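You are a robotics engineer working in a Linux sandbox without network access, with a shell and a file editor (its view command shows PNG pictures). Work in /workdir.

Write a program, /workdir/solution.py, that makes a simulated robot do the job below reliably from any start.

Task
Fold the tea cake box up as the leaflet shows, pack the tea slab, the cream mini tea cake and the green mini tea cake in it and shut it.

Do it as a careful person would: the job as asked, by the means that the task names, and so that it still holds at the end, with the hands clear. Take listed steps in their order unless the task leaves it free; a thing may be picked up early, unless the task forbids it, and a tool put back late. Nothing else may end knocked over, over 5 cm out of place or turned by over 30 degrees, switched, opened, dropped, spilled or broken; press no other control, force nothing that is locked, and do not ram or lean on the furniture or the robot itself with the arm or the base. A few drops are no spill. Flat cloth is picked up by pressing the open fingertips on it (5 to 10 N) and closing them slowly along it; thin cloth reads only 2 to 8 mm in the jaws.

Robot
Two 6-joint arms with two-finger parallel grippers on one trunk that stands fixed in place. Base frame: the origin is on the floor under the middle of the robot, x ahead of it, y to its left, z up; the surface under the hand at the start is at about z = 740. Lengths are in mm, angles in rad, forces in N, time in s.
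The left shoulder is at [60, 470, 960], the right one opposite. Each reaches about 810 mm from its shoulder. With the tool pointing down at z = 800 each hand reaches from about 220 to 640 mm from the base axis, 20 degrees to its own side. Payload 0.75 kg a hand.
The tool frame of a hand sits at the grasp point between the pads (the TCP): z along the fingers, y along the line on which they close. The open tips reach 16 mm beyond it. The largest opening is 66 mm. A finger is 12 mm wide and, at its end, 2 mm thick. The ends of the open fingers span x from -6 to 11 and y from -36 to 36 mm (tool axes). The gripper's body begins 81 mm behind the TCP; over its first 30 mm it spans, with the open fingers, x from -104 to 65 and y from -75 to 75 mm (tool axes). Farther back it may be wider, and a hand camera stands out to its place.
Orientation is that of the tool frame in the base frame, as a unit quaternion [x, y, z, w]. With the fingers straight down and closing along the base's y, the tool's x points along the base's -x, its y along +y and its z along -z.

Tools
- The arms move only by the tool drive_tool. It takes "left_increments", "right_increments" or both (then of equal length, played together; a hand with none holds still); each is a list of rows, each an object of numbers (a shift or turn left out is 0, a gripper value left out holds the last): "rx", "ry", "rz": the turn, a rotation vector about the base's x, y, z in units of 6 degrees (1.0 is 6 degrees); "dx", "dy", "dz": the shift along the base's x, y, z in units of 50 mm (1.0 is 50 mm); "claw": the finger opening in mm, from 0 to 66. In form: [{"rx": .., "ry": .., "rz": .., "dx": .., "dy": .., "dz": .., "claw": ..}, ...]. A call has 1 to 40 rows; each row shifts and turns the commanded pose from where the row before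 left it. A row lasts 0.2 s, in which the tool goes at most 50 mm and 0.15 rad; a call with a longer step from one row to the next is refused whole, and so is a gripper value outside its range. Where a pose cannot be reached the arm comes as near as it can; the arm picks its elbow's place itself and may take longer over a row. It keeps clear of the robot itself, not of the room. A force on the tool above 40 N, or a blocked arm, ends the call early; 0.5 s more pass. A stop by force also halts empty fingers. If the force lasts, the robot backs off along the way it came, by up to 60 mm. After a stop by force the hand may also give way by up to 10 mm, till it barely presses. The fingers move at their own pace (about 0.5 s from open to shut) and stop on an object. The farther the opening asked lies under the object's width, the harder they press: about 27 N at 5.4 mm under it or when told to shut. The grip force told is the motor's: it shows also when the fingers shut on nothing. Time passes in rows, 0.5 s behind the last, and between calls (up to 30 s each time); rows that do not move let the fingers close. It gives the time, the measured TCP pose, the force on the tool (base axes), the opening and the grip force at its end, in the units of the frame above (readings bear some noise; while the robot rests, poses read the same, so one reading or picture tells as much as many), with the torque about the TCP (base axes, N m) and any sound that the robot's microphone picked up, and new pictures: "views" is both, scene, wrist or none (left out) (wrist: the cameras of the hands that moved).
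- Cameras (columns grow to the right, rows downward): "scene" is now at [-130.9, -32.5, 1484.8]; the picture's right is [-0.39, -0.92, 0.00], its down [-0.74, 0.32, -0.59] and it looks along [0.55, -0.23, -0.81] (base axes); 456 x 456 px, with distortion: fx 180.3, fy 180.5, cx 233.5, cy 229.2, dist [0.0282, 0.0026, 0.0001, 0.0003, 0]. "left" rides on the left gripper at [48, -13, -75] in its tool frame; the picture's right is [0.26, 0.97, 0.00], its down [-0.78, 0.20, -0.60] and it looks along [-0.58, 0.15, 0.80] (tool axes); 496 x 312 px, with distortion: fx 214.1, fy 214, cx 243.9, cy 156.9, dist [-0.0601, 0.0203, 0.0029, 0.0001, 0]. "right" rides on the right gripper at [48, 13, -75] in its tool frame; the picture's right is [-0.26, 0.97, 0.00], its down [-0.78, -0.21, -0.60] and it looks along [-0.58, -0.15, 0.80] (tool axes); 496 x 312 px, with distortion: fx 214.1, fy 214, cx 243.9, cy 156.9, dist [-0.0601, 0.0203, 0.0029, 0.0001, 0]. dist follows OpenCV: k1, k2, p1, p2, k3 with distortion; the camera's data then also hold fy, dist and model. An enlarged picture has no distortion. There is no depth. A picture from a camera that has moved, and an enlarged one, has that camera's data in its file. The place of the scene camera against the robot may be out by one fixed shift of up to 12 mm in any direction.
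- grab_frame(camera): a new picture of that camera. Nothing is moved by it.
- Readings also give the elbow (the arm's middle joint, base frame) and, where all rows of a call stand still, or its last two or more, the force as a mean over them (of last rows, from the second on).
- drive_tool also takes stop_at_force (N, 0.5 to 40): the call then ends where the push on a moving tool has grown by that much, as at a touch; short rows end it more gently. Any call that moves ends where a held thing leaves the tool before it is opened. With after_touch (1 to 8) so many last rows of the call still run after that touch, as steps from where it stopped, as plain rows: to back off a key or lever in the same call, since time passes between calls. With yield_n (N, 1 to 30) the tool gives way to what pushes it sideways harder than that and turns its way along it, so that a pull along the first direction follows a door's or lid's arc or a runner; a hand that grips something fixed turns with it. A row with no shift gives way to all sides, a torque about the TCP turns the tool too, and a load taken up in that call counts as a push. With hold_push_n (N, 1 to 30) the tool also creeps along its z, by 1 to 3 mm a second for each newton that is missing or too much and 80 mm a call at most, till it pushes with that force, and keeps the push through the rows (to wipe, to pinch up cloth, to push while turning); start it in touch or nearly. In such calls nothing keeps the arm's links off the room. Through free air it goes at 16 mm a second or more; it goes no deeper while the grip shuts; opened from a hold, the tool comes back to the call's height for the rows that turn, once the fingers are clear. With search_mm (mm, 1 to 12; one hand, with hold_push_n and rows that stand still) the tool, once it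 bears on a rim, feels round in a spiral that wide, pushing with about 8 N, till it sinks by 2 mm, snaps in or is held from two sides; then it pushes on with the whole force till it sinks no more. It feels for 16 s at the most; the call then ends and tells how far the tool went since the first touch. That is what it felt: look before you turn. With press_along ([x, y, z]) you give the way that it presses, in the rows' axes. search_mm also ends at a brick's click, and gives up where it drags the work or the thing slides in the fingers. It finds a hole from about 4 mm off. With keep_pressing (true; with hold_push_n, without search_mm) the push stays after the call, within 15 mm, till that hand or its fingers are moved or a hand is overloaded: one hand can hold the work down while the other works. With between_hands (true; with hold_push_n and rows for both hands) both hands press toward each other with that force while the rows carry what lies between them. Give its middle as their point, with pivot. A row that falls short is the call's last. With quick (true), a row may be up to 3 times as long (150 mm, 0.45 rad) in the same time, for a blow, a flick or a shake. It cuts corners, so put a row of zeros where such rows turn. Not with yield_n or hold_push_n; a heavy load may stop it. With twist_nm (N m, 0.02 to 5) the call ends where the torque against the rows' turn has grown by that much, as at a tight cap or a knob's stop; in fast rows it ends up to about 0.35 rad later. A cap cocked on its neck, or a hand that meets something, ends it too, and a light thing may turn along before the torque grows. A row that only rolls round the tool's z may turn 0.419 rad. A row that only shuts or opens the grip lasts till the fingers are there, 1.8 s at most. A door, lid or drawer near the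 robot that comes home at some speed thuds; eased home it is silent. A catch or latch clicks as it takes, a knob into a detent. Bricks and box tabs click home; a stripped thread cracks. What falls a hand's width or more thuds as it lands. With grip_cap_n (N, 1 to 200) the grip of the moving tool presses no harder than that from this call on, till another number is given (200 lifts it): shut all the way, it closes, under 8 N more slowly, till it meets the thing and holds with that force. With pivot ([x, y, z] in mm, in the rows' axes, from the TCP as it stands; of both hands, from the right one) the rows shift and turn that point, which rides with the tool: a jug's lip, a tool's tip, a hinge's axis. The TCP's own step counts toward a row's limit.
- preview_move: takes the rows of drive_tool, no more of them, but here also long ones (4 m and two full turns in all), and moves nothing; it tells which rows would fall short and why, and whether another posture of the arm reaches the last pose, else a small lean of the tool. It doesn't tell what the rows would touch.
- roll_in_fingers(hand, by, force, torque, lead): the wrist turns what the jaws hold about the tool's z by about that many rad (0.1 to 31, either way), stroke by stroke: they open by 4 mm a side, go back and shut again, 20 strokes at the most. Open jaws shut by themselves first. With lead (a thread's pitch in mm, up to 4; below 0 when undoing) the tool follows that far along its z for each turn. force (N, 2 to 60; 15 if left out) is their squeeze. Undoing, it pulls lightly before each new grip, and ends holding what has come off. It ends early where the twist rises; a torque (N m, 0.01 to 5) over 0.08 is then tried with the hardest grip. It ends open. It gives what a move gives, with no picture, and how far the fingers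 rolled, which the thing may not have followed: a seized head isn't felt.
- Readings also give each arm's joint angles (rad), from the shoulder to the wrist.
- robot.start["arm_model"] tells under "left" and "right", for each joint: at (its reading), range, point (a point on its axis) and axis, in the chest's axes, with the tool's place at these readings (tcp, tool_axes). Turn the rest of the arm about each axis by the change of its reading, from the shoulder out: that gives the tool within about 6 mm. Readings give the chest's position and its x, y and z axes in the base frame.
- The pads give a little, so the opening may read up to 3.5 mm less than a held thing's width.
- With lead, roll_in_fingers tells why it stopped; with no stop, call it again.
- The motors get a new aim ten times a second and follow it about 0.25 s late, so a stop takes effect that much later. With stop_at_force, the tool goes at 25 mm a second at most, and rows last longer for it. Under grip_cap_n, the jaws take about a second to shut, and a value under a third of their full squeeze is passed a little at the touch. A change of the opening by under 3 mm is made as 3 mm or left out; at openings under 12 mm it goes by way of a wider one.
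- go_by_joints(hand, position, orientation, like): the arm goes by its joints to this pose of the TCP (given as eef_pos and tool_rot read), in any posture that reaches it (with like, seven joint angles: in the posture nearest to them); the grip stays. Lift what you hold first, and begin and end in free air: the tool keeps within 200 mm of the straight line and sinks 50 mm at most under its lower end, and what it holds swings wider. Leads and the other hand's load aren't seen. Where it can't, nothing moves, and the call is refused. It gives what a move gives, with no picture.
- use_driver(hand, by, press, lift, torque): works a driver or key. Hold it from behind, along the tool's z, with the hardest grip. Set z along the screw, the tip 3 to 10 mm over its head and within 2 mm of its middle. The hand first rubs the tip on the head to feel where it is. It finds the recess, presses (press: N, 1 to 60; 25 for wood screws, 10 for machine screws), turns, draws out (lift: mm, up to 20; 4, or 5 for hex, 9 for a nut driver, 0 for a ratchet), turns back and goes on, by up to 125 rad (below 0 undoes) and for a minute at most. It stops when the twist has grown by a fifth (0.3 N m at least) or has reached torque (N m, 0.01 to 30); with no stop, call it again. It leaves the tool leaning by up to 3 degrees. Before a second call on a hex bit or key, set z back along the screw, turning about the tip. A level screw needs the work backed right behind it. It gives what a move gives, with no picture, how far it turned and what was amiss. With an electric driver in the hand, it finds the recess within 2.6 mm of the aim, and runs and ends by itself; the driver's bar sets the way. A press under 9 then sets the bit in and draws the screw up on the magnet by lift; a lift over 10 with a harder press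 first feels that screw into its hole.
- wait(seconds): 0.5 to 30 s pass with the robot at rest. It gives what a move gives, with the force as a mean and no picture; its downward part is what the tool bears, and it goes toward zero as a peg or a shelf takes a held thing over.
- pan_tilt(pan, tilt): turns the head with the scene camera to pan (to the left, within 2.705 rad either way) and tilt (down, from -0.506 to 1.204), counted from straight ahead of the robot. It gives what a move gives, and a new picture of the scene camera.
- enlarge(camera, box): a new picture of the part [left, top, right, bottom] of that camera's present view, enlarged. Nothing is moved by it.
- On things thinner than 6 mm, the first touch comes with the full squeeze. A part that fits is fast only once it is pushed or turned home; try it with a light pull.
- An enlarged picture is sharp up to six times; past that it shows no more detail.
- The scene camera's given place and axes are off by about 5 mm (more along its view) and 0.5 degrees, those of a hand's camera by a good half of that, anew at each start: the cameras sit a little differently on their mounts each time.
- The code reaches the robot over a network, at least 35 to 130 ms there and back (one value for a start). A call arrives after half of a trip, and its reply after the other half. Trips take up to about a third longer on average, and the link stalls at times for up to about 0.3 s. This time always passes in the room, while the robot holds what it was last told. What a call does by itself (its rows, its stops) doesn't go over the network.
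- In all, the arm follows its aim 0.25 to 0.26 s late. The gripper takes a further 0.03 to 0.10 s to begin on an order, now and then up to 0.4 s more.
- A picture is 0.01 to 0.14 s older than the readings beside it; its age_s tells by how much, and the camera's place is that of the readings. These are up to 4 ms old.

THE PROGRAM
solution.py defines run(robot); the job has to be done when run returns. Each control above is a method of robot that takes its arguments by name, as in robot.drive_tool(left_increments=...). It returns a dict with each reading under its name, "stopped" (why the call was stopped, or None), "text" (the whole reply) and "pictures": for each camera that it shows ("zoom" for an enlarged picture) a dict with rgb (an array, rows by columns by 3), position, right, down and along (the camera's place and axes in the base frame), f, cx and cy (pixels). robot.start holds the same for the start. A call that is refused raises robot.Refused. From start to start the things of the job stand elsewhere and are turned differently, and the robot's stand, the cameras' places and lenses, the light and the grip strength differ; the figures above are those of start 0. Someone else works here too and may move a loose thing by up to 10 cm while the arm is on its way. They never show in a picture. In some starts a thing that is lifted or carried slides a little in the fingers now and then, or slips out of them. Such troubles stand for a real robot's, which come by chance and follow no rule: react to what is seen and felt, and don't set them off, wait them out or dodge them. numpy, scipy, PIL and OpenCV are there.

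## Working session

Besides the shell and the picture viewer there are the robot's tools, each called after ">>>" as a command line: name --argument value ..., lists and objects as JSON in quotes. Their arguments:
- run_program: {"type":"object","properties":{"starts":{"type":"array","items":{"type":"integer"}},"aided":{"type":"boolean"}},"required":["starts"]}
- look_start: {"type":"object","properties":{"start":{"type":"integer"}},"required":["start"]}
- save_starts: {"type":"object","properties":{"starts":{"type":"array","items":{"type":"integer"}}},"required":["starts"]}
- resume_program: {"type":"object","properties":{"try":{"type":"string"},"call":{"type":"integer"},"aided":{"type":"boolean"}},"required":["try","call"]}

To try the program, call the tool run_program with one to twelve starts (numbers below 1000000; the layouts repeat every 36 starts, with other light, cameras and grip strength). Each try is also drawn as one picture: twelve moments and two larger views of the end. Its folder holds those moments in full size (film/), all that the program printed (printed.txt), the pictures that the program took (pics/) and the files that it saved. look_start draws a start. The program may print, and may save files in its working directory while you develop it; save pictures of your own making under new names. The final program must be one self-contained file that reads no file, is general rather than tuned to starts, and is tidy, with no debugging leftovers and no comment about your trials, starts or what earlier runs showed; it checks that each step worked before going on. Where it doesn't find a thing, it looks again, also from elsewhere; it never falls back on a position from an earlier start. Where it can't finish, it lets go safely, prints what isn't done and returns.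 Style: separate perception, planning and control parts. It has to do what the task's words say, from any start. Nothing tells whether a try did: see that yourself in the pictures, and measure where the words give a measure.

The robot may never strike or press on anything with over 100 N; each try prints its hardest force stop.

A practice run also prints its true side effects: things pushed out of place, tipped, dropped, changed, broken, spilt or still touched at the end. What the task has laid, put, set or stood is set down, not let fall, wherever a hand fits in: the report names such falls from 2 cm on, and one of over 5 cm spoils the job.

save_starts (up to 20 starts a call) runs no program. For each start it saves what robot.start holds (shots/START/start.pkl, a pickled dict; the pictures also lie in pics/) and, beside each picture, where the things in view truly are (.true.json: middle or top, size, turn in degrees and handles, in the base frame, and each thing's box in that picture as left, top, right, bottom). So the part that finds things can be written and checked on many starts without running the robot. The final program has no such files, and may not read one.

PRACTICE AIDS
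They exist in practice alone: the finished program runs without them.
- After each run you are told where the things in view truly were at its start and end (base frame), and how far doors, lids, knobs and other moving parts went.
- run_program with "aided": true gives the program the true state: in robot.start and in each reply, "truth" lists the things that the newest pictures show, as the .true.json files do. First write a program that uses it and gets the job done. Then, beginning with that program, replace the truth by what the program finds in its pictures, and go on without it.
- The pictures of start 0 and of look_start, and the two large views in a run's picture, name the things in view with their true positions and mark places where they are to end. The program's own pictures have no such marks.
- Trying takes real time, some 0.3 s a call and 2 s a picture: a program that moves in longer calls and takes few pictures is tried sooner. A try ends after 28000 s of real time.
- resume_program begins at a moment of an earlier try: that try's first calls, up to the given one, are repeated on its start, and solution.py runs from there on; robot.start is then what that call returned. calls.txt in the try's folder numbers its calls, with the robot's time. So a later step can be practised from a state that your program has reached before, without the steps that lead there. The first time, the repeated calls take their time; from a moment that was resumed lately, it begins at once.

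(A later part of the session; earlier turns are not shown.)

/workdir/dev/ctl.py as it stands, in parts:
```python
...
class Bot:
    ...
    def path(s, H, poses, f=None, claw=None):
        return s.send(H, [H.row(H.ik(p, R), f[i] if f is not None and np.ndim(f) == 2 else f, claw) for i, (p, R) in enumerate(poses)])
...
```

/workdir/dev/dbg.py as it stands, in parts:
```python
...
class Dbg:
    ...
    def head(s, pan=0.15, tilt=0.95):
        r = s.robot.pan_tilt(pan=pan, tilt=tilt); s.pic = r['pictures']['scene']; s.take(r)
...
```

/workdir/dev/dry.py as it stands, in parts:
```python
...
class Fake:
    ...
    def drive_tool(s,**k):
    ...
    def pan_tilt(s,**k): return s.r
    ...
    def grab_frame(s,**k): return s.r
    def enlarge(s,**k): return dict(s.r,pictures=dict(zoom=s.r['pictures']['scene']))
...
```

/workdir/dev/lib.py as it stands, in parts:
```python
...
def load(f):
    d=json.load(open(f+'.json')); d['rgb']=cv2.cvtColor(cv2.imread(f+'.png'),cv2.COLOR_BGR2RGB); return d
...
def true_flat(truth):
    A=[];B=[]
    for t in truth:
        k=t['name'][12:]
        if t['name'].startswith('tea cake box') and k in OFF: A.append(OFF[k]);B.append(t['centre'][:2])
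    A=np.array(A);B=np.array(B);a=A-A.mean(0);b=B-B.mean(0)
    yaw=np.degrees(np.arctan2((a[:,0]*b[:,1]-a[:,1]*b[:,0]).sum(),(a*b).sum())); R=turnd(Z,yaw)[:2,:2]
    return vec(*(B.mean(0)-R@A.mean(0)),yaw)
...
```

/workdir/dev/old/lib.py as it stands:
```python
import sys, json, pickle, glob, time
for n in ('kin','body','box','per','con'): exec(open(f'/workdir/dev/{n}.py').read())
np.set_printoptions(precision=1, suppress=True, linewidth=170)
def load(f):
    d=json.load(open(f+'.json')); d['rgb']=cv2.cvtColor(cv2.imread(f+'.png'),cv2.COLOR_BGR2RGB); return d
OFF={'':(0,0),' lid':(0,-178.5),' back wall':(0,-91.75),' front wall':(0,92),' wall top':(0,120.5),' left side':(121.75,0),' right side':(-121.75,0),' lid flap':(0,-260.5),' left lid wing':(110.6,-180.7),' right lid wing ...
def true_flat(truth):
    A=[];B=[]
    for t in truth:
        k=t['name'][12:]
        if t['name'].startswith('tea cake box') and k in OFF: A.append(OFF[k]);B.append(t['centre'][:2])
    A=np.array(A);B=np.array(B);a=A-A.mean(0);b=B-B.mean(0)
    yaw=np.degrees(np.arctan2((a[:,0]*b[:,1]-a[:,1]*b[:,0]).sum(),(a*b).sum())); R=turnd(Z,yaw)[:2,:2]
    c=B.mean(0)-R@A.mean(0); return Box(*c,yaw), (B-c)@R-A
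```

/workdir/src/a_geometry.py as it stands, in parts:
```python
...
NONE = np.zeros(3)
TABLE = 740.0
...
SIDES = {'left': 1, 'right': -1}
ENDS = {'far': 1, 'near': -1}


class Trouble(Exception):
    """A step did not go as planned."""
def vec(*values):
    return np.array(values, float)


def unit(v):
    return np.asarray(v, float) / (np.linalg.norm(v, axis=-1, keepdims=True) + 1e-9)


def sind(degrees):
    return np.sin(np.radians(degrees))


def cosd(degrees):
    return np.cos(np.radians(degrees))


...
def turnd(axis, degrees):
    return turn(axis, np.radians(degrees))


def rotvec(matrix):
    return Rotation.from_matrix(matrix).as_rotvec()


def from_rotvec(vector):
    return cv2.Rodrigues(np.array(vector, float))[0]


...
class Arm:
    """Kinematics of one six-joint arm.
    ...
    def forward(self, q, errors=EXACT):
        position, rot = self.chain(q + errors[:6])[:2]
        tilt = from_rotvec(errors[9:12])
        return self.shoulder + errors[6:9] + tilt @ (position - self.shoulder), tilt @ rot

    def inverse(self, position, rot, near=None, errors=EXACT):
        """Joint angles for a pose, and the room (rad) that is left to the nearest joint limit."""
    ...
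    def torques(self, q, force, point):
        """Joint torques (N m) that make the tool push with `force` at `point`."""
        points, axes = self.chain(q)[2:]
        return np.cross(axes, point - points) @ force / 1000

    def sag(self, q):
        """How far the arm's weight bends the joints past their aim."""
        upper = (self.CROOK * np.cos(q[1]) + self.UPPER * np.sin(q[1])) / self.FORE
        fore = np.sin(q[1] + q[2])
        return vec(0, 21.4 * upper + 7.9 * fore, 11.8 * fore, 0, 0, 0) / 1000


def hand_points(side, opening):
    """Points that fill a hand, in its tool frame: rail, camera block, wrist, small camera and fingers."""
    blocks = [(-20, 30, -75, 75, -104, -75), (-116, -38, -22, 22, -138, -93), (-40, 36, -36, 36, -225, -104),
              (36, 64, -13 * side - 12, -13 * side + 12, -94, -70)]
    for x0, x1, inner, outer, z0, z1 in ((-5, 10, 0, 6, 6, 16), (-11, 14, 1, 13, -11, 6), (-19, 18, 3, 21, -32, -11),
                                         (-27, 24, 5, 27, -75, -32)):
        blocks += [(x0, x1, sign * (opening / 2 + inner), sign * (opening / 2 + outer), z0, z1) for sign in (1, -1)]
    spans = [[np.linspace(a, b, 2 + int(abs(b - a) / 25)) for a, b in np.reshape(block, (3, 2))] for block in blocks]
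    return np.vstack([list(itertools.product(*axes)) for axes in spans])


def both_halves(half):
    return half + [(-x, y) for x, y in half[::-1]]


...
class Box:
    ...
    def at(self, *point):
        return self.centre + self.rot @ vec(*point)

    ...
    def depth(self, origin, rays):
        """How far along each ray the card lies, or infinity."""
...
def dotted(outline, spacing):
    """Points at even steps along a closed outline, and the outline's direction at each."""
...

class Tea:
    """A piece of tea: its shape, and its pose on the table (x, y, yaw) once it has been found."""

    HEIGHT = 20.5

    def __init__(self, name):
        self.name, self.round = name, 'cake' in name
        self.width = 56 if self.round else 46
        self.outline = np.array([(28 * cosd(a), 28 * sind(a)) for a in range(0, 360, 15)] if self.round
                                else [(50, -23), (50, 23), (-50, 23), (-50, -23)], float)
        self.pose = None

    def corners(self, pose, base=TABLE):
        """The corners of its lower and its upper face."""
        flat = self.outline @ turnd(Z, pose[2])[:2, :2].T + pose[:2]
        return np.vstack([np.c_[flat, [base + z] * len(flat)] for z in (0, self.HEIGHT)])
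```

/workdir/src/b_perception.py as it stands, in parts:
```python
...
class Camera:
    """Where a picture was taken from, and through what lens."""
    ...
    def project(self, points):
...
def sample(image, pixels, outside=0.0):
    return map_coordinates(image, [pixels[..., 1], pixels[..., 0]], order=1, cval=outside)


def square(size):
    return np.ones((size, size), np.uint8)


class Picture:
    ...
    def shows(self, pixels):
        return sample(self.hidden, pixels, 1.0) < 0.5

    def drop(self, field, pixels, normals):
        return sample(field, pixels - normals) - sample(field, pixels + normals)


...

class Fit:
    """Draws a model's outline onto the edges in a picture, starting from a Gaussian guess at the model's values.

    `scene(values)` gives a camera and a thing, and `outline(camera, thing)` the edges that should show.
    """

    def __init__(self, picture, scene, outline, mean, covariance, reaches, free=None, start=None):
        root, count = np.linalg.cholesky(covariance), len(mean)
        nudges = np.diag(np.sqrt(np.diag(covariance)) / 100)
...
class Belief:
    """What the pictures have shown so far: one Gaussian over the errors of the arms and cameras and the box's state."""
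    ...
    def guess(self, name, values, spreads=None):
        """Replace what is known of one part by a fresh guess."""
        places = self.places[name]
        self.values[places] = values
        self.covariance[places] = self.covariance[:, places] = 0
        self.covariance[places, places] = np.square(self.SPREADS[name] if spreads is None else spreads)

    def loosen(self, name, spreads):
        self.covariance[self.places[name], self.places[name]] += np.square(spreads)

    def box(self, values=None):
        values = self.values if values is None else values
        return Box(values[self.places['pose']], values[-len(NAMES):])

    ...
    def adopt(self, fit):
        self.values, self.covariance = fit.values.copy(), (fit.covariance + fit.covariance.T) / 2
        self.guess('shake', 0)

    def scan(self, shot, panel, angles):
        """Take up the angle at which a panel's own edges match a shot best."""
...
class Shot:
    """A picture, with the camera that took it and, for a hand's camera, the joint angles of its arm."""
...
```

View /tmp/a.png

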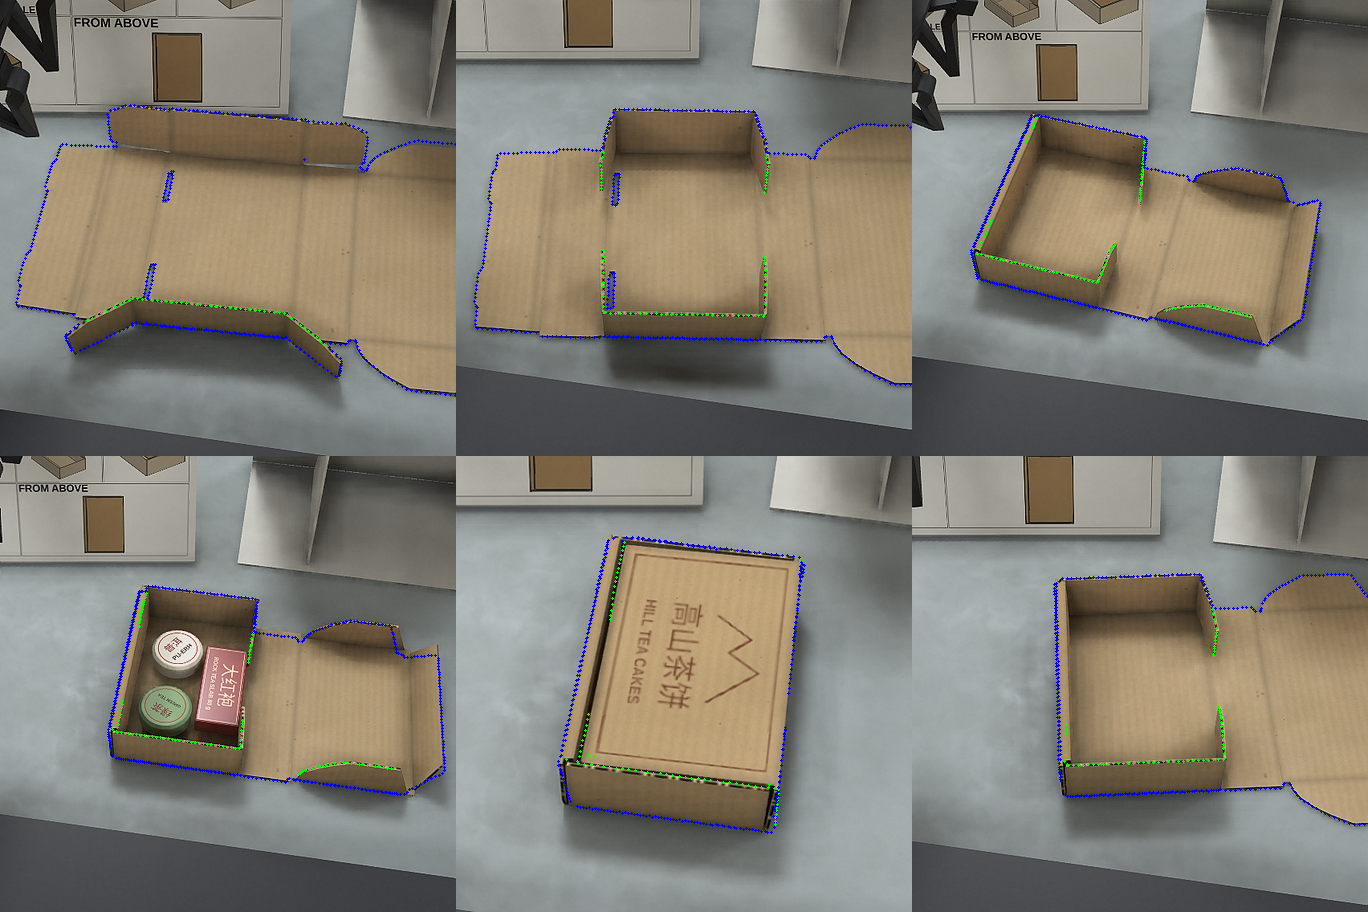

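```bash
cd /workdir && for r in 027 028 029 030 031 032; do echo "## $r"; sed -n '/^def run/,$p' runs/${r}_start5/solution.py | grep -v RESUME | cut -c1-260; grep -v near runs/${r}_start5/printed.txt | cut -c1-170 | tail -n 12; done 2>&1 | tail -n 75; echo "## 033"; cat runs/033_start5/printed.txt | cut -c1-200; echo "## 026"; cut -c1-170 runs/026_start5/printed.txt
```

```text
    L.shift(70 * Z); L.swing(vec(380, 240, 930), attitude(90, -90, 10)); g.rep(L, 'up')
    g.zoom(W(0, 0, 20)); print(g.state(True))
  File "solution.py", line 504, in run
    R.line(W(-60, 62, 54), force=-F * Z, rows=3); rep(R, f'press {F}')
    ~~~~~~^^^^^^^^^^^^^^^^^^^^^^^^^^^^^^^^^^^^^^
  File "solution.py", line 241, in line
    self.to(p0 + (point - p0) * t, from_rotvec(spin * t) @ r0, f0 + (f1 - f0) * t, claw)
    ~~~~~~~^^^^^^^^^^^^^^^^^^^^^^^^^^^^^^^^^^^^^^^^^^^^^^^^^^^^^^^^^^^^^^^^^^^^^^^^^^^^^
  File "solution.py", line 231, in to
    self.step(self.solve(point, self.aim()[1] if rot is None else rot, self.q), force, claw)
              ~~~~~~~~~~^^^^^^^^^^^^^^^^^^^^^^^^^^^^^^^^^^^^^^^^^^^^^^^^^^^^^^
  File "solution.py", line 189, in solve
    raise Trouble(f'the {self.name} hand cannot reach {np.round(point)} {np.degrees(q)} {short}')
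<run_path>.Trouble: the right hand cannot reach [330. 106. 795.] [ 68.8  74.5  11.2 -12.   86.9 138.7] 1.0141498491193488
## 031
def run(robot):
    o = Ops(robot); d, L, R, g, W = o.d, o.L, o.R, o.g, o.W
    def rep(H, tag):
        g.rep(H, tag); print('     L', d.reading['left_opening'], d.reading['left_gripper_force'])
    R.tip = vec(2.5, 0, 16)
    R.shift(0 * X, force=0 * Z, rows=2); R.shift(vec(0, -25, 70)); R.shift(vec(0, -60, 20)); rep(R, 'up')
    L.shift(vec(22, -22, -6), pace=4); rep(L, 'down')
    L.line(L.where()[0] - 3 * Z, claw=11, rows=4); rep(L, 'loose')
    R.line(W(-86, -40, 75), g.Rb @ attitude(-70, 10, 26), claw=0); R.line(W(-86, 62, 70)); R.line(W(-86, 62, 56), pace=4); rep(R, 'over')
    p = W(-86, 62, 54)
    for F in (10, 15, 20, 25, 30, 34, 38):
        R.line(p, force=-F * Z, rows=3); rep(R, f'press {F}')
        if 'click' in d.reading['text']: break
    g.zoom(W(0, 60, 20))
    L.shift(0 * X, claw=30, rows=4); rep(L, 'open')
    R.shift(0 * X, force=0 * Z, rows=2); R.shift(20 * Z); R.shift(vec(0, -100, 20)); R.swing(vec(380, -240, 930), attitude(-90, 90, 10)); g.rep(R, 'up')
    L.shift(70 * Z); L.swing(vec(380, 240, 930), attitude(90, -90, 10)); g.rep(L, 'up')
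    g.zoom(W(0, 0, 20)); print(g.state(True))
  File "solution.py", line 497, in rep
    g.rep(H, tag); print('     L', d.reading['left_opening'], d.reading['left_gripper_force'])
    ~~~~~^^^^^^^^
  File "solution.py", line 338, in rep
    s.d.go(); st = s.state()
    ~~~~~~^^
  File "solution.py", line 375, in go
    _go(self, **o)
    ~~~^^^^^^^^^^^
  File "solution.py", line 289, in go
    raise Trouble(f'a move was cut short ({stop})')
<run_path>.Trouble: a move was cut short (row 2 (row 2: the arm would meet the robot's body; short by 3.0 mm and 0.0 rad))
## 032
def run(robot):
    o = Ops(robot); d, L, R, g, W = o.d, o.L, o.R, o.g, o.W
    def rep(H, tag):
        g.rep(H, tag); print('     L', d.reading['left_opening'], d.reading['left_gripper_force'])
    R.tip = vec(2.5, 0, 16)
    R.shift(0 * X, force=0 * Z, rows=2); R.shift(vec(0, -25, 70)); R.shift(vec(0, -40, 0)); rep(R, 'up')
    L.line(W(12, 66, 12), g.Rb @ attitude(0, 180, 6), pace=3); L.shift(0 * Z, claw=16, rows=4); rep(L, 'loose')
    L.line(L.where()[0], g.Rb @ attitude(0, 180, 6), rows=3); rep(L, 'loose')
    R.line(W(-82, -40, 75), g.Rb @ attitude(-70, 10, 16), claw=0); R.line(W(-82, 60, 70)); R.line(W(-82, 60, 58), pace=4); rep(R, 'over')
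    for F in (10, 15, 20, 25, 30, 34, 38):
        R.line(W(-82, 59, 55), force=-F * Z, rows=3); rep(R, f'press {F}')
        if 'click' in d.reading['text']: break
    g.zoom(W(0, 60, 20))
    L.shift(0 * X, claw=30, rows=4); rep(L, 'open')
    R.shift(0 * X, force=0 * Z, rows=2); R.shift(20 * Z); R.shift(vec(0, -100, 20)); R.swing(vec(380, -240, 930), attitude(-90, 90, 10)); g.rep(R, 'up')
    L.shift(60 * Z); L.swing(vec(380, 240, 930), attitude(90, -90, 10)); g.rep(L, 'up')
    g.zoom(W(0, 0, 20)); print(g.state(True))
     L 14.8 0.5
press 30 r [-84.1  57.6  53.9] e [-2.1 -1.4 -1.1] F [ 5 12 33] inn=104.4 top=69.3
     L 14.8 0.2
press 34 r [-84.1  57.5  53.9] e [-2.1 -1.5 -1.1] F [ 2  8 36] 
     L 14.8 0.3
press 38 r [-83.2  58.9  53.9] e [-2.3 -1.5 -1.1] F [-2 -7 38] box=(388, 61, 12.0, 0)
     L 14.8 0.2
open l [-2.3 63.8  6.3] e [-0.3  2.1 -2. ] F [ 0  0 -1] inn=103.7 top=69.9
     L 29.8 0.2
up r [ -76.1 -302.   186.9] e [ 0.3 -2.5 -3.1] F [5 4 0] fw=88.3 inn=102.0 top=50.6 NS=87.3 FS=87.3 box=(387, 69, 13.0, 0)
up l [ 10.   63.4 186.8] e [-0.3  0.7 -3.2] F [ 5 -4  0] fw=90.2 inn=120.8 top=46.8 bw=-3.6 lid=-1.9 box=(418, 189, 46.0, 38)
fw=90.2 inn=120.8 top=46.8 bw=-3.6 Nbe=86.6 Fbe=79.5 NS=87.5 FS=87.4 lid=-1.9 Nw=0.2 Fw=0.3 flap=0.0 Nfe=89.8 box=(418, 189, 46.0, 38)
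## 033
   near: hands=-10
pinch8 l [-2.6 63.7  6.3] e [-0.6  2.  -2.1] F [ 3 -4  0] fw=90.5 inn=104.5 top=69.4 NS=88.3 FS=88.3 Nbe=86.8 Fbe=79.7 box=(388, 61, 12.0, 0)
     L 14.0 6.9
ngles: [1.253, 1.012, 0.0, 0.784, -0.234, 1.183, 2.361]
right_elbow: [148.9, -198.0, 1068.0]
left joints allow a turn about the tool's z of: [2.793, -2.094]
chest position: [-0.3, -0.1, 960.0]
chest axes: [[1.0, 0.0, 0.0003], [0.0, 1.0, 0.0001], [-0.0003, -0.0001, 1.0]]
head pan, tilt: [0.15, 0.949]
   near: hands=-10
pinch15 l [-2.6 64.3  6.3] e [-0.6  2.5 -2.1] F [ 4 -2 -1] inn=106.2 top=68.7
     L 12.5 14.4
   near: hands=-10
pinch l [-3.9 66.3  6. ] e [-1.   3.6 -2.4] F [ 3 -3  0] inn=109.0 top=71.2 box=(388, 60, 11.0, 0)
     L 8.2 32.7
   near: hands=-10
open l [-3.7 66.2  6.1] e [-0.8  3.5 -2.3] F [ 2 -2 -1] inn=98.4 top=82.0 NS=88.9 FS=88.9
     L 30.2 0.1
   near: hands=-10
up r [ -64.7 -294.1  185.9] e [ 0.4 -1.1 -4.1] F [ 5  3 -1] fw=89.5 inn=97.8 top=81.3
up l [ 26.4 178.7 186.2] e [-0.1  0.4 -3.8] F [ 6 -3  0] 
fw=89.5 inn=97.8 top=81.3 NS=89.0 FS=89.0 Nbe=86.8 Fbe=79.6 bw=-0.1 lid=0.0 Nw=0.2 Fw=0.3 flap=0.0 box=(388, 60, 11.0, 0)
## 026
roll90 l [ 3.7 46.8 49.7] e [3.7 1.3 2.1] F [-3  5  7] inn=79.0 top=7.7 fw=88.8 Nbe=87.0 Fbe=79.9 Ffe=87.5 Nfe=89.4 NS=82.8 FS=76.9 box=(370, 53, 7.0, 0)
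   r, th 41 85 open 54.2 F 6
roll l [ 4.3 46.5 46.6] e [4.3 0.9 2.3] F [-1  4  8] inn=84.8 fw=89.4 FS=78.1
   r, th 41 92 open 52.0 F 6
roll l [ 4.8 46.1 44.5] e [4.8 0.1 3.5] F [-1  3  8] inn=87.8 fw=90.9 Nfe=94.2 FS=79.2
   r, th 42 97 open 51.5 F 10
roll l [ 5.3 46.2 41.4] e [ 5.3 -0.2  2.8] F [-1  3 12] inn=92.7 Nfe=98.4 FS=80.3
   r, th 42 103 open 49.8 F 14
roll l [-3.7 55.6 24.1] e [ -3.7   8.4 -11.8] F [-2  3  4] inn=117.2 top=13.8 fw=89.6 Nfe=89.5 NS=84.1 FS=84.1
   r, th 42 133 open 47.0 F 14
   near: hands=7
roll l [-2.3 56.2 20.1] e [-2.3  2.2 -3.8] F [-4  7 14] inn=119.7 top=28.8 NS=85.5 FS=85.5
   r, th 44 150 open 29.8 F 14
   near: hands=-2
!! time: 245.1
left_eef_pos: [362.5, 113.2, 765.4]
left_tool_rot: [-0.06, 0.993, 0.104, -0.012]
left_force: [1.2, -3.0, -0.7]
left_torque: [-0.15, -0.18, 0.02]
left_opening: 22.2
left_gripper_force: 3.5
left_joint angles: [0.909, 0.792, 0.0, 1.37, -0.105, 1.168, 1.079]
left_elbow: [217.0, 268.0, 1128.1]
right_eef_pos: [377.0, -2.2, 759.0]
right_tool_rot: [0.642, 0.727, 0.161, -0.183]
right_force: [-0.6, -0.1, 2.4]
right_torque: [0.04, -0.07, 0.02]
right_opening: 20.0
right_gripper_force: 0.0
right_joint angles: [0.85, 0.829, 0.0, 1.401, 0.613, 0.665, 1.854]
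right_elbow: [232.9, -274.0, 1119.0]
le
Traceback (most recent call last):
  File "solution.py", line 470, in run
    o.tuck(); o.park(L); d.go(); o.lift(R, 70); g.zoom(W(0, 0, 20))
    ~~~~~~^^
  File "solution.py", line 463, in tuck
    pose(min(178, th + 12), F); g.rep(L, 'roll')
                                ~~~~~^^^^^^^^^^^
  File "solution.py", line 312, in rep
    s.d.go(); st = s.state()
    ~~~~~~^^
  File "solution.py", line 349, in go
    _go(self, **o)
    ~~~^^^^^^^^^^^
  File "solution.py", line 266, in go
    raise Trouble(f"a move was cut short ({reading['stopped']})")
<run_path>.Trouble: a move was cut short (stopped in row 2 (left hand): the held thing left the tool; the commanded pose is now the measured one)
```

```bash
cd /workdir && python3 - <<'EOF'
p='src/a_geometry.py'; s=open(p).read()
a=s.index('def hand_points'); b=s.index('def both_halves')
s=s[:a]+'''def hand_blocks(side, opening):
    """The room that a hand takes up, in its tool frame: rail, camera block, wrist, small camera and fingers."""
    blocks = [(-20, 30, -75, 75, -104, -75), (-116, -38, -22, 22, -138, -93), (-40, 36, -36, 36, -225, -104),
              (36, 64, -13 * side - 12, -13 * side + 12, -94, -70)]
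    half = opening / 2
    for x0, x1, inner, outer, z0, z1 in ((-4, 9, 0, 6, 6, 16), (-10, 13, 1, 12, -8, 6), (-18, 17, 3, 20, -30, -8),
                                         (-27, 24, 5, 27, -75, -30)):
        blocks += [(x0, x1, half + inner, half + outer, z0, z1), (x0, x1, -half - outer, -half - inner, z0, z1)]
    return np.reshape(blocks, (-1, 3, 2))


def hand_gap(blocks, position, rot, points):
    """Least distance from a hand with its TCP at this pose to the points; below zero where they are inside it."""
    local = ((points - position) @ rot)[:, None]
    over = np.maximum(blocks[..., 0] - local, local - blocks[..., 1])
    return (np.linalg.norm(np.maximum(over, 0), axis=2) + np.minimum(over.max(2), 0)).min(initial=1e3)


'''+s[b:]
a=s.index('class Tea:')
s=s[:a]+'''class Tea:
    """A piece of tea, with its pose (x, y, yaw, height of its underside) once it has been found."""

    HEIGHT = 20.5

    def __init__(self, name):
        self.name, self.round, self.pose = name, 'cake' in name, None
        self.width = 56 if self.round else 46
        self.outline = np.array([(28 * cosd(a), 28 * sind(a)) for a in range(0, 360, 15)] if self.round
                                else [(50, -23), (50, 23), (-50, 23), (-50, -23)], float)
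        self.corners = np.array([(x, y, z) for z in (0, self.HEIGHT) for x, y in self.outline])
        self.rim = np.array([(x, y, self.HEIGHT) for x, y in dotted(self.outline, 7)[0]])

    @staticmethod
    def placed(pose, points):
        return points @ turnd(Z, pose[2]).T + vec(pose[0], pose[1], pose[3])


'''
open(p,'w').write(s)
p='src/b_perception.py'; s=open(p).read()
s=s.replace('''class Fit:''','''class TeaOutline:
    """The silhouette of a piece of tea."""

    def __init__(self, tea, camera, pose):
        flat = camera.project(tea.placed(pose, tea.corners))
        hull = cv2.convexHull(np.float32(flat), returnPoints=False).ravel()
        self.points, ways = dotted(tea.corners[hull], 4)
        along = camera.project(tea.placed(pose, self.points + ways)) - self.pixels(camera, pose)
        self.normals = unit(along)[:, ::-1] * (1, -1)

    def pixels(self, camera, pose):
        return camera.project(Tea.placed(pose, self.points))

    def strength(self, picture, probes):
        drops = [picture.drop(hue, probes, 1.5 * self.normals[:, None]) for hue in (picture.warm, picture.green)]
        return np.hypot(*drops) / 0.08


class Fit:''')
s+='''class TopView:
    """A shot laid out on a level plane, as a map of square cells."""

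    CELL = 4
    GRID = np.stack(np.meshgrid(np.arange(120, 780, CELL), np.arange(-620, 560, CELL), indexing='ij'), -1)

    def __init__(self, shot, camera, height):
        self.camera, self.points = camera, np.dstack([self.GRID, np.full(self.GRID.shape[:2], TABLE + height)])
        pixels = camera.project(self.points)
        self.shown = shot.picture.shows(pixels)
        warm, green = sample(shot.picture.warm, pixels), sample(shot.picture.green, pixels)
        middle = self.shown & (abs(self.GRID[..., 0] - 420) < 110)
        bare = middle & (warm <= np.percentile(warm[middle], 40))
        self.warm, self.green = warm - np.median(warm[bare]), green - np.median(green[bare])

    def looks_like(self, name):
        if name == 'tea slab':
            return self.green < -0.07
        if name == 'green cake':
            return self.green > 0.06
        low, high = (0.035, 0.17) if name == 'cream cake' else (0.12, 0.36)
        return (self.warm > low) & (self.warm < high) & (abs(self.green) < 0.07)

    def match(self, name, shape, yaws):
        """Where a shape, centred in its array, best covers what has the hue of `name`: the pose and a mark up to 1."""
        evidence = np.float32(2 * self.looks_like(name) - 1) * self.shown
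        shape, best = np.float32(shape), []
        stencil = 2 * shape - cv2.dilate(shape, square(7))
        for yaw in yaws:
            spin = cv2.getRotationMatrix2D((len(shape) // 2,) * 2, float(yaw), 1)
            marks = cv2.filter2D(evidence, -1, cv2.warpAffine(stencil, spin, stencil.shape), borderType=cv2.BORDER_CONSTANT)
            marks = (marks + stencil.clip(max=0).sum()) / shape.sum()
            best.append((marks.max(), *self.GRID[np.unravel_index(marks.argmax(), marks.shape)], yaw))
        mark, *pose = max(best)
        return vec(*pose), mark

    def patch(self, radius):
        """A square of cells about the origin."""
        steps = np.arange(-radius, radius + 1) * self.CELL
        return np.stack(np.meshgrid(steps, steps, 0, indexing='ij'), -1)[:, :, 0]

    def find_box(self, box):
        rays = unit(box.centre + self.patch(78) @ box.rot.T - self.camera.position)
        return self.match('card', np.isfinite(box.depth(self.camera.position, rays)), range(-180, 180, 4))

    def find_tea(self, tea):
        x, y, _ = np.moveaxis(self.patch(18), -1, 0)
        shape = np.hypot(x, y) < 29 if tea.round else (abs(x) < 51) & (abs(y) < 25)
        return self.match(tea.name, shape, [0] if tea.round else range(-90, 90, 6))

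    def not_table(self, box, teas):
        """The cells that are neither bare table nor covered by the things of the job."""
        known = np.isfinite(box.depth(self.camera.position, unit(self.points - self.camera.position)))
        for tea in teas:
            known |= np.linalg.norm(self.GRID - tea.pose[:2], axis=-1) < (40 if tea.round else 62)
        known = cv2.dilate(np.uint8(known), square(5))
        odd = (cv2.GaussianBlur(self.warm, (0, 0), 1) > 0.03) | (~self.shown & (self.GRID[..., 0] < 320))
        return self.GRID[cv2.morphologyEx(np.uint8(odd & (known == 0)), cv2.MORPH_OPEN, square(4)) > 0]


class Eyes:
    """Takes the pictures and keeps the belief and the poses of the tea up to date."""

    GAZES = ((0.0, 0.95), (0.25, 1.1), (-0.25, 0.85))

    def __init__(self, robot, belief):
        self.robot, self.belief = robot, belief
        self.gaze(0)

    def gaze(self, number):
        pan, tilt = self.GAZES[number]
        self.head = Camera(self.robot.pan_tilt(pan=pan, tilt=tilt)['pictures']['scene'])

    def scene(self, point, radius):
        """An enlarged shot of what lies within `radius` of a point."""
        half = self.head.focal[0] * radius / ((point - self.head.position) @ self.head.axes[:, 2])
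        middle = np.clip(self.head.project(point), half + 1, self.head.size - half - 1)
        corners = [int(value) for value in (*middle - half, *middle + half)]
        return Shot(self.robot.enlarge(camera='scene', box=corners)['pictures']['zoom'], 'scene')

    def wrist(self, hand):
        reading = self.robot.grab_frame(camera=hand.name)
        hand.note(reading)
        return Shot(reading['pictures'][hand.name], hand.name, hand.arm, hand.read_q)

    def survey(self, height=0.0):
        shot = self.scene(vec(380, -30, TABLE), 620)
        return TopView(shot, self.belief.camera(shot), height)

    def search(self, name, find):
        """Look over the whole table until `find` succeeds, if need be with the head turned elsewhere."""
        for number in range(len(self.GAZES)):
            if number:
                self.gaze(number)
            found = find()
            if number:
                self.gaze(0)
            if found:
                return
        raise Trouble(f'the {name} is not to be seen')

    def find_box(self, panels=()):
        def find():
            self.belief.guess('pose', self.survey().find_box(self.belief.box())[0])
            return self.track_box(panels, tries=4)
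        self.search('box', find)

    def track_box(self, panels=(), tries=1):
        """Fit the box near where it is believed to be, and measure the folds of `panels` afresh."""
        belief = copy.deepcopy(self.belief)
        belief.loosen('pose', (4, 4, 1.5))
        shut = belief['back wall'] > 60
        shot = self.scene(belief.box().at(0, 0 if shut else -50, 20), 150 if shut else 265)
        fit = belief.fit(shot, (14, 8, 5, 3, 2), tries)
        if panels:
            belief.values = fit.values
            for panel in panels:
                belief.scan(shot, panel, np.arange(-60 if 'ear' in panel else -9, 125, 3))
            fit = belief.fit(shot, (5, 3, 2))
        if fit.share < 0.6 or fit.hits < 60:
            return False
        self.belief.adopt(fit)
        return True

    def sight_box(self, hand, tries=1):
        """Learn from a hand's own camera where that hand truly is against the box."""
        fit = self.belief.fit(self.wrist(hand), (20, 14, 8, 5, 3, 2) if tries > 1 else (8, 5, 3, 2), tries)
        if fit.share < 0.65 or fit.hits < 40:
            return False
        self.belief.adopt(fit)
        return True

    def find_tea(self, *teas):
        missing = list(teas)

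        def find():
            view = self.survey(14)
            for tea in list(missing):
                pose, mark = view.find_tea(tea)
                tea.pose = vec(*pose, TABLE)
                if mark > 0.2 and self.track_tea(tea, self.scene(vec(*pose[:2], TABLE), 130)):
                    missing.remove(tea)
            return not missing
        self.search(' or the '.join(tea.name for tea in teas), find)

    def track_tea(self, tea, shot, spreads=(5, 5, 5, 1)):
        """Fit a piece of tea near where it is believed to be."""
        camera, chance = self.belief.camera(shot), np.random.default_rng(0)
        fit = max((Fit(shot.picture, lambda pose: (camera, pose), lambda *scene: TeaOutline(tea, *scene), tea.pose,
                       np.diag(np.square(spreads)), (16, 10, 6, 3, 2), start=chance.normal(size=4) * bool(k))
                   for k in range(6)), key=lambda fit: fit.merit)
        if fit.share < 0.6 or fit.hits < 12:
            return False
        tea.pose = fit.values
        return True


'''
open(p,'w').write(s)
EOF
cat > src/d_control.py <<'EOF'
# ---------------------------------------------------------------------------------------------------------------------
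# Control
# ---------------------------------------------------------------------------------------------------------------------

class Hand:
    """One arm. Turns true poses of a fingertip into drive rows, making up for soft, sticky joints.

    Moves are queued here and played by the driver. A force is what the tip pushes with: the joints
    are told to go that much beyond the pose.
    """

    JOINTS = [0, 1, 3, 4, 5, 6]
    SLACK = vec(4.9, 12.2, 8.9, 2.9, 3.0, 5.6) / 1000
    STIFFNESS = vec(69, 230, 225, 70, 40, 10)

    def __init__(self, name, reading, belief):
        self.name, self.side, self.belief = name, SIDES[name], belief
        self.arm, self.tip = Arm(self.side), TIP
        self.restart(reading)

    def note(self, reading):
        rot = Rotation.from_quat(reading[self.name + '_tool_rot']).as_matrix()
        near = np.array(reading[self.name + '_joint angles'])[self.JOINTS]
        self.read_q = self.arm.inverse(vec(*reading[self.name + '_eef_pos']), rot, near)[0]
        self.opening = reading[self.name + '_opening']

    def restart(self, reading):
        """Take the measured pose as the commanded one, as the robot does after a stop."""
        self.note(reading)
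        self.q, self.drag, self.force, self.path = self.read_q, np.zeros(6), NONE, []
        self.commanded = self.queued = self.read_q - self.arm.sag(self.read_q)

    def pose_at(self, q):
        position, rot = self.arm.forward(q, self.belief[self.name])
        return position + rot @ self.tip, rot

    def aim(self):
        return self.pose_at(self.q)

    def where(self):
        return self.pose_at(self.read_q)

    def lag(self):
        return self.aim()[0] - self.where()[0]

    def room(self, point, rot):
        return self.arm.inverse(point - rot @ self.tip, rot, None, self.belief[self.name])[1]

    def solve(self, point, rot, near=None):
        q, room = self.arm.inverse(point - rot @ self.tip, rot, near, self.belief[self.name])
        if room < 0.02:
            raise Trouble(f'the {self.name} hand cannot reach {np.round(point)}')
        return q

    def step(self, q, force=None, claw=None):
        """Queue the row that takes the joints to `q`."""
        self.force = self.force if force is None else force
        self.drag = np.clip(self.drag + (q - self.q) / 0.002, -1, 1)
        self.q = q
        command = (q - self.arm.sag(q) + self.SLACK * self.drag
                   + self.arm.torques(q, self.force, self.aim()[0]) / self.STIFFNESS)
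        self.path += self.bridge(self.queued, command, claw)
        self.queued = command

    def bridge(self, start, end, claw):
        """Joint commands from `start` to `end`, each within one row's limits."""
        (p0, r0), (p1, r1) = self.arm.forward(start), self.arm.forward(end)
        parts = int(max(np.linalg.norm(p1 - p0) / 45, np.linalg.norm(rotvec(r1 @ r0.T)) / 0.14)) + 1
        return [(start + (end - start) * (part + 1) / parts, claw) for part in range(parts)]

    def rows(self, count):
        """The next `count` queued commands as increments."""
        rows, (p0, r0) = [], self.arm.forward(self.commanded)
        for command, claw in self.path[:count]:
            p1, r1 = self.arm.forward(command)
            values = np.r_[(p1 - p0) / 50, np.degrees(rotvec(r1 @ r0.T)) / 6]
            rows.append(dict(zip(('dx', 'dy', 'dz', 'rx', 'ry', 'rz'), map(float, values))))
            if claw is not None:
                rows[-1]['claw'] = float(np.clip(claw, 0, 66))
            p0, r0 = p1, r1
        return rows + [{'dx': 0.0}] * (count - len(rows))

    def played(self, count):
        if self.path:
            self.commanded, self.path = self.path[:count][-1][0], self.path[count:]

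    def rejoin(self, count):
        """Go on from where a harmless stop after `count` rows has left the hand."""
        self.path = self.path[count:] or [(self.queued, None)]
        self.commanded = self.read_q - self.arm.sag(self.read_q)
        self.path[:1] = self.bridge(self.commanded, *self.path[0])

    def to(self, point, rot=None, force=None, claw=None):
        self.step(self.solve(point, self.aim()[1] if rot is None else rot, self.q), force, claw)

    def line(self, point, rot=None, pace=15.0, force=None, claw=None, rows=1):
        """Queue a straight move at `pace` mm a row; the force changes evenly on the way."""
        (p0, r0), f0 = self.aim(), self.force
        f1 = f0 if force is None else force
        spin = NONE if rot is None else rotvec(rot @ r0.T)
        count = max(rows, int(max(np.linalg.norm(point - p0) / pace, np.linalg.norm(spin) / 0.09)) + 1)
        for t in np.arange(1, count + 1) / count:
            self.to(p0 + (point - p0) * t, from_rotvec(spin * t) @ r0, f0 + (f1 - f0) * t, claw)

    def shift(self, by, **how):
        self.line(self.aim()[0] + by, **how)

    def push(self, force, rows=3):
        self.shift(NONE, force=force, rows=rows)

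    def jaws(self, opening, rows=4):
        self.shift(NONE, claw=opening, rows=rows)

    def swing(self, point, rot, claw=None):
        """Queue a move through free air along a straight line in joint space."""
        q0, q1 = self.q, self.solve(point, rot)
        poses = [self.arm.forward(q0 + (q1 - q0) * t) for t in np.linspace(0, 1, 11)]
        count = 2 + int(10 * max(max(np.linalg.norm(a[0] - b[0]) / 35, np.linalg.norm(rotvec(a[1] @ b[1].T)) / 0.125)
                                 for a, b in zip(poses, poses[1:])))
        for t in np.arange(1, count + 1) / count:
            self.step(q0 + (q1 - q0) * t, NONE, claw)

    def trim(self):
        """Queue rows that take out what is left between the planned and the measured joints."""
        q, error = self.q, self.q - self.read_q
        self.q = q - error * (abs(error) > 0.002)
        self.step(q)
        self.step(q)


class Driver:
    """Plays the rows that the hands have queued."""

    def __init__(self, robot, belief):
        self.robot, self.clicks = robot, 0
        self.hands = [Hand(name, robot.start, belief) for name in SIDES]

    def go(self, **options):
        while any(hand.path for hand in self.hands):
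            count = min(40, max(len(hand.path) for hand in self.hands))
            rows = {hand.name + '_increments': hand.rows(count) for hand in self.hands if hand.path}
            try:
                reading = self.robot.drive_tool(**rows, **options)
            except self.robot.Refused as refusal:
                self.forget()
                raise Trouble(f'a move was refused ({refusal})') from refusal
            self.clicks += str(reading.get('heard')).count('click')
            stop = reading['stopped'] or ''.join(str(value) for key, value in reading.items() if 'reach' in key)
            for hand in self.hands:
                hand.note(reading)
                if 'held thing left' in stop:
                    hand.rejoin(int(re.search(r'row (\d+)', stop).group(1)) - 1)
                elif stop:
                    hand.restart(reading)
                else:
                    hand.played(count)
            if stop and 'held thing left' not in stop:
                raise Trouble(f'a move was cut short ({stop})')

    def forget(self):
        """Drop what is queued."""
        for hand in self.hands:
            if hand.path:
                hand.q, hand.queued, hand.force, hand.path = hand.read_q, hand.commanded, NONE, []

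    def settle(self, hand):
        """Bring a hand to rest on its aim in free air."""
        self.go()
        hand.trim()
        self.go()

    def zero(self):
        """Find where the robot's commanded poses lie, by a small slow move there and back in free air."""
        errors = []
        for sign in (1, -1):
            for hand in self.hands:
                q = hand.q
                for t in (3, 6, 5, 4, 3, 2, 1, 0):
                    hand.step(q + sign * t * vec(1, 1, -1, 1, 1, -1) * 0.006)
            self.go()
            errors.append([hand.read_q - hand.q for hand in self.hands])
        for hand, error in zip(self.hands, np.mean(errors, 0)):
            hand.commanded = hand.queued = hand.queued + error


EOF
python3 - <<'EOF'
p='/workdir/src/a_geometry.py'; s=open(p).read()
s=s.replace("ENDS = {'far': 1, 'near': -1}\n","""ENDS = {'far': 1, 'near': -1}
TIP, HEEL, PADS = np.array([(3, 0, 16), (-1.5, 0, 16), (3, 0, 14)])  # points of the fingers' end, in the tool frame
""")
open(p,'w').write(s)
EOF
cat > /tmp/t.py <<'EOF'
exec(open('/workdir/dev/lib.py').read())
ims=[]
for st in range(12):
    T=json.load(open(f'shots/{st}/pics/000_scene.true.json')); T=T if isinstance(T,list) else T['things']
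    s=Shot(load(f'shots/{st}/pics/000_scene'),'scene'); B=Belief(); t=time.time(); v=TopView(s,B.camera(s),0); pose,m=v.find_box(B.box()); B.guess('pose',pose)
    v2=TopView(s,B.camera(s),14); teas=[Tea(n) for n in ('tea slab','cream cake','green cake')]; o=[]
    for tea in teas: p,k=v2.find_tea(tea); tea.pose=vec(*p,TABLE); o.append((p,round(float(k),2)))
    print(st,pose-true_flat(T),round(float(m),2),*o,round(time.time()-t,1))
    c=v.not_table(B.box(),teas); im=np.uint8(np.clip((v.warm+.05)*1200,0,255)); im=cv2.cvtColor(im,cv2.COLOR_GRAY2BGR); im[~v.shown,0]=120
    im[(c[:,0]-120)//4,(c[:,1]+620)//4,2]=255; ims.append(cv2.resize(im[::-1,::-1],None,fx=1.6,fy=1.6))
cv2.imwrite('/tmp/a.png',np.vstack([np.hstack(ims[i:i+3]) for i in range(0,12,3)]))
EOF
python3 /tmp/t.py
```

```text
0 [-2.4  4.1  0.1] 0.73 (array([ 492., -240.,  -42.]), 0.7) (array([ 324., -300.,    0.]), 0.46) (array([ 512., -336.,    0.]), 0.57) 1.2
1 [ 1.3  3.1 -1.9] 0.87 (array([432., -72.,  72.]), 0.83) (array([ 316., -112.,    0.]), 0.72) (array([ 540., -188.,    0.]), -0.39) 0.9
2 [17.1 -7.7 -1.4] 0.91 (array([ 588., -268.,   78.]), -0.17) (array([ 416., -180.,    0.]), 0.36) (array([ 472., -312.,    0.]), 0.72) 1.3
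3 [ 4.7 -9.7  2.3] 0.84 (array([ 556., -252.,  -30.]), 0.63) (array([ 420., -312.,    0.]), 0.09) (array([ 396., -176.,    0.]), 0.43) 1.2
4 [-11.   -7.1   1.7] 0.84 (array([ 452., -332.,  -72.]), 0.7) (array([ 348., -232.,    0.]), 0.35) (array([ 312., -356.,    0.]), 0.34) 1.3
5 [ 6.3  4.2 -1.1] 0.9 (array([ 380., -264.,  -24.]), 0.59) (array([ 500., -296.,    0.]), 0.15) (array([ 348., -432.,    0.]), 0.44) 1.4
6 [19.1 15.6 -2. ] 0.84 (array([ 592., -212.,  -90.]), 0.66) (array([ 452., -200.,    0.]), 0.35) (array([ 364., -260.,    0.]), 0.63) 1.0
7 [ 3.8 -7.2 -2.2] 0.87 (array([ 592., -136.,  -54.]), 0.66) (array([ 372., -116.,    0.]), 0.44) (array([ 468., -248.,    0.]), 0.72) 1.0
8 [ 1. 13.  1.] 0.83 (array([ 424., -220.,  -18.]), 0.62) (array([ 348., -316.,    0.]), 0.61) (array([ 304., -204.,    0.]), 0.41) 1.2
9 [ 5.  15.3 -0.8] 0.86 (array([ 628., -244.,  -90.]), 0.54) (array([ 388., -208.,    0.]), 0.31) (array([ 612., -132.,    0.]), 0.68) 1.0
10 [  7.1 -11.8   1. ] 0.77 (array([ 464., -128.,   18.]), 0.63) (array([ 340., -140.,    0.]), 0.49) (array([ 364., -264.,    0.]), 0.42) 1.2
11 [12.1 -1.5 -0.9] 0.89 (array([ 588., -228.,  -60.]), 0.56) (array([ 420., -228.,    0.]), 0.38) (array([ 544., -380.,    0.]), 0.63) 1.5
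```

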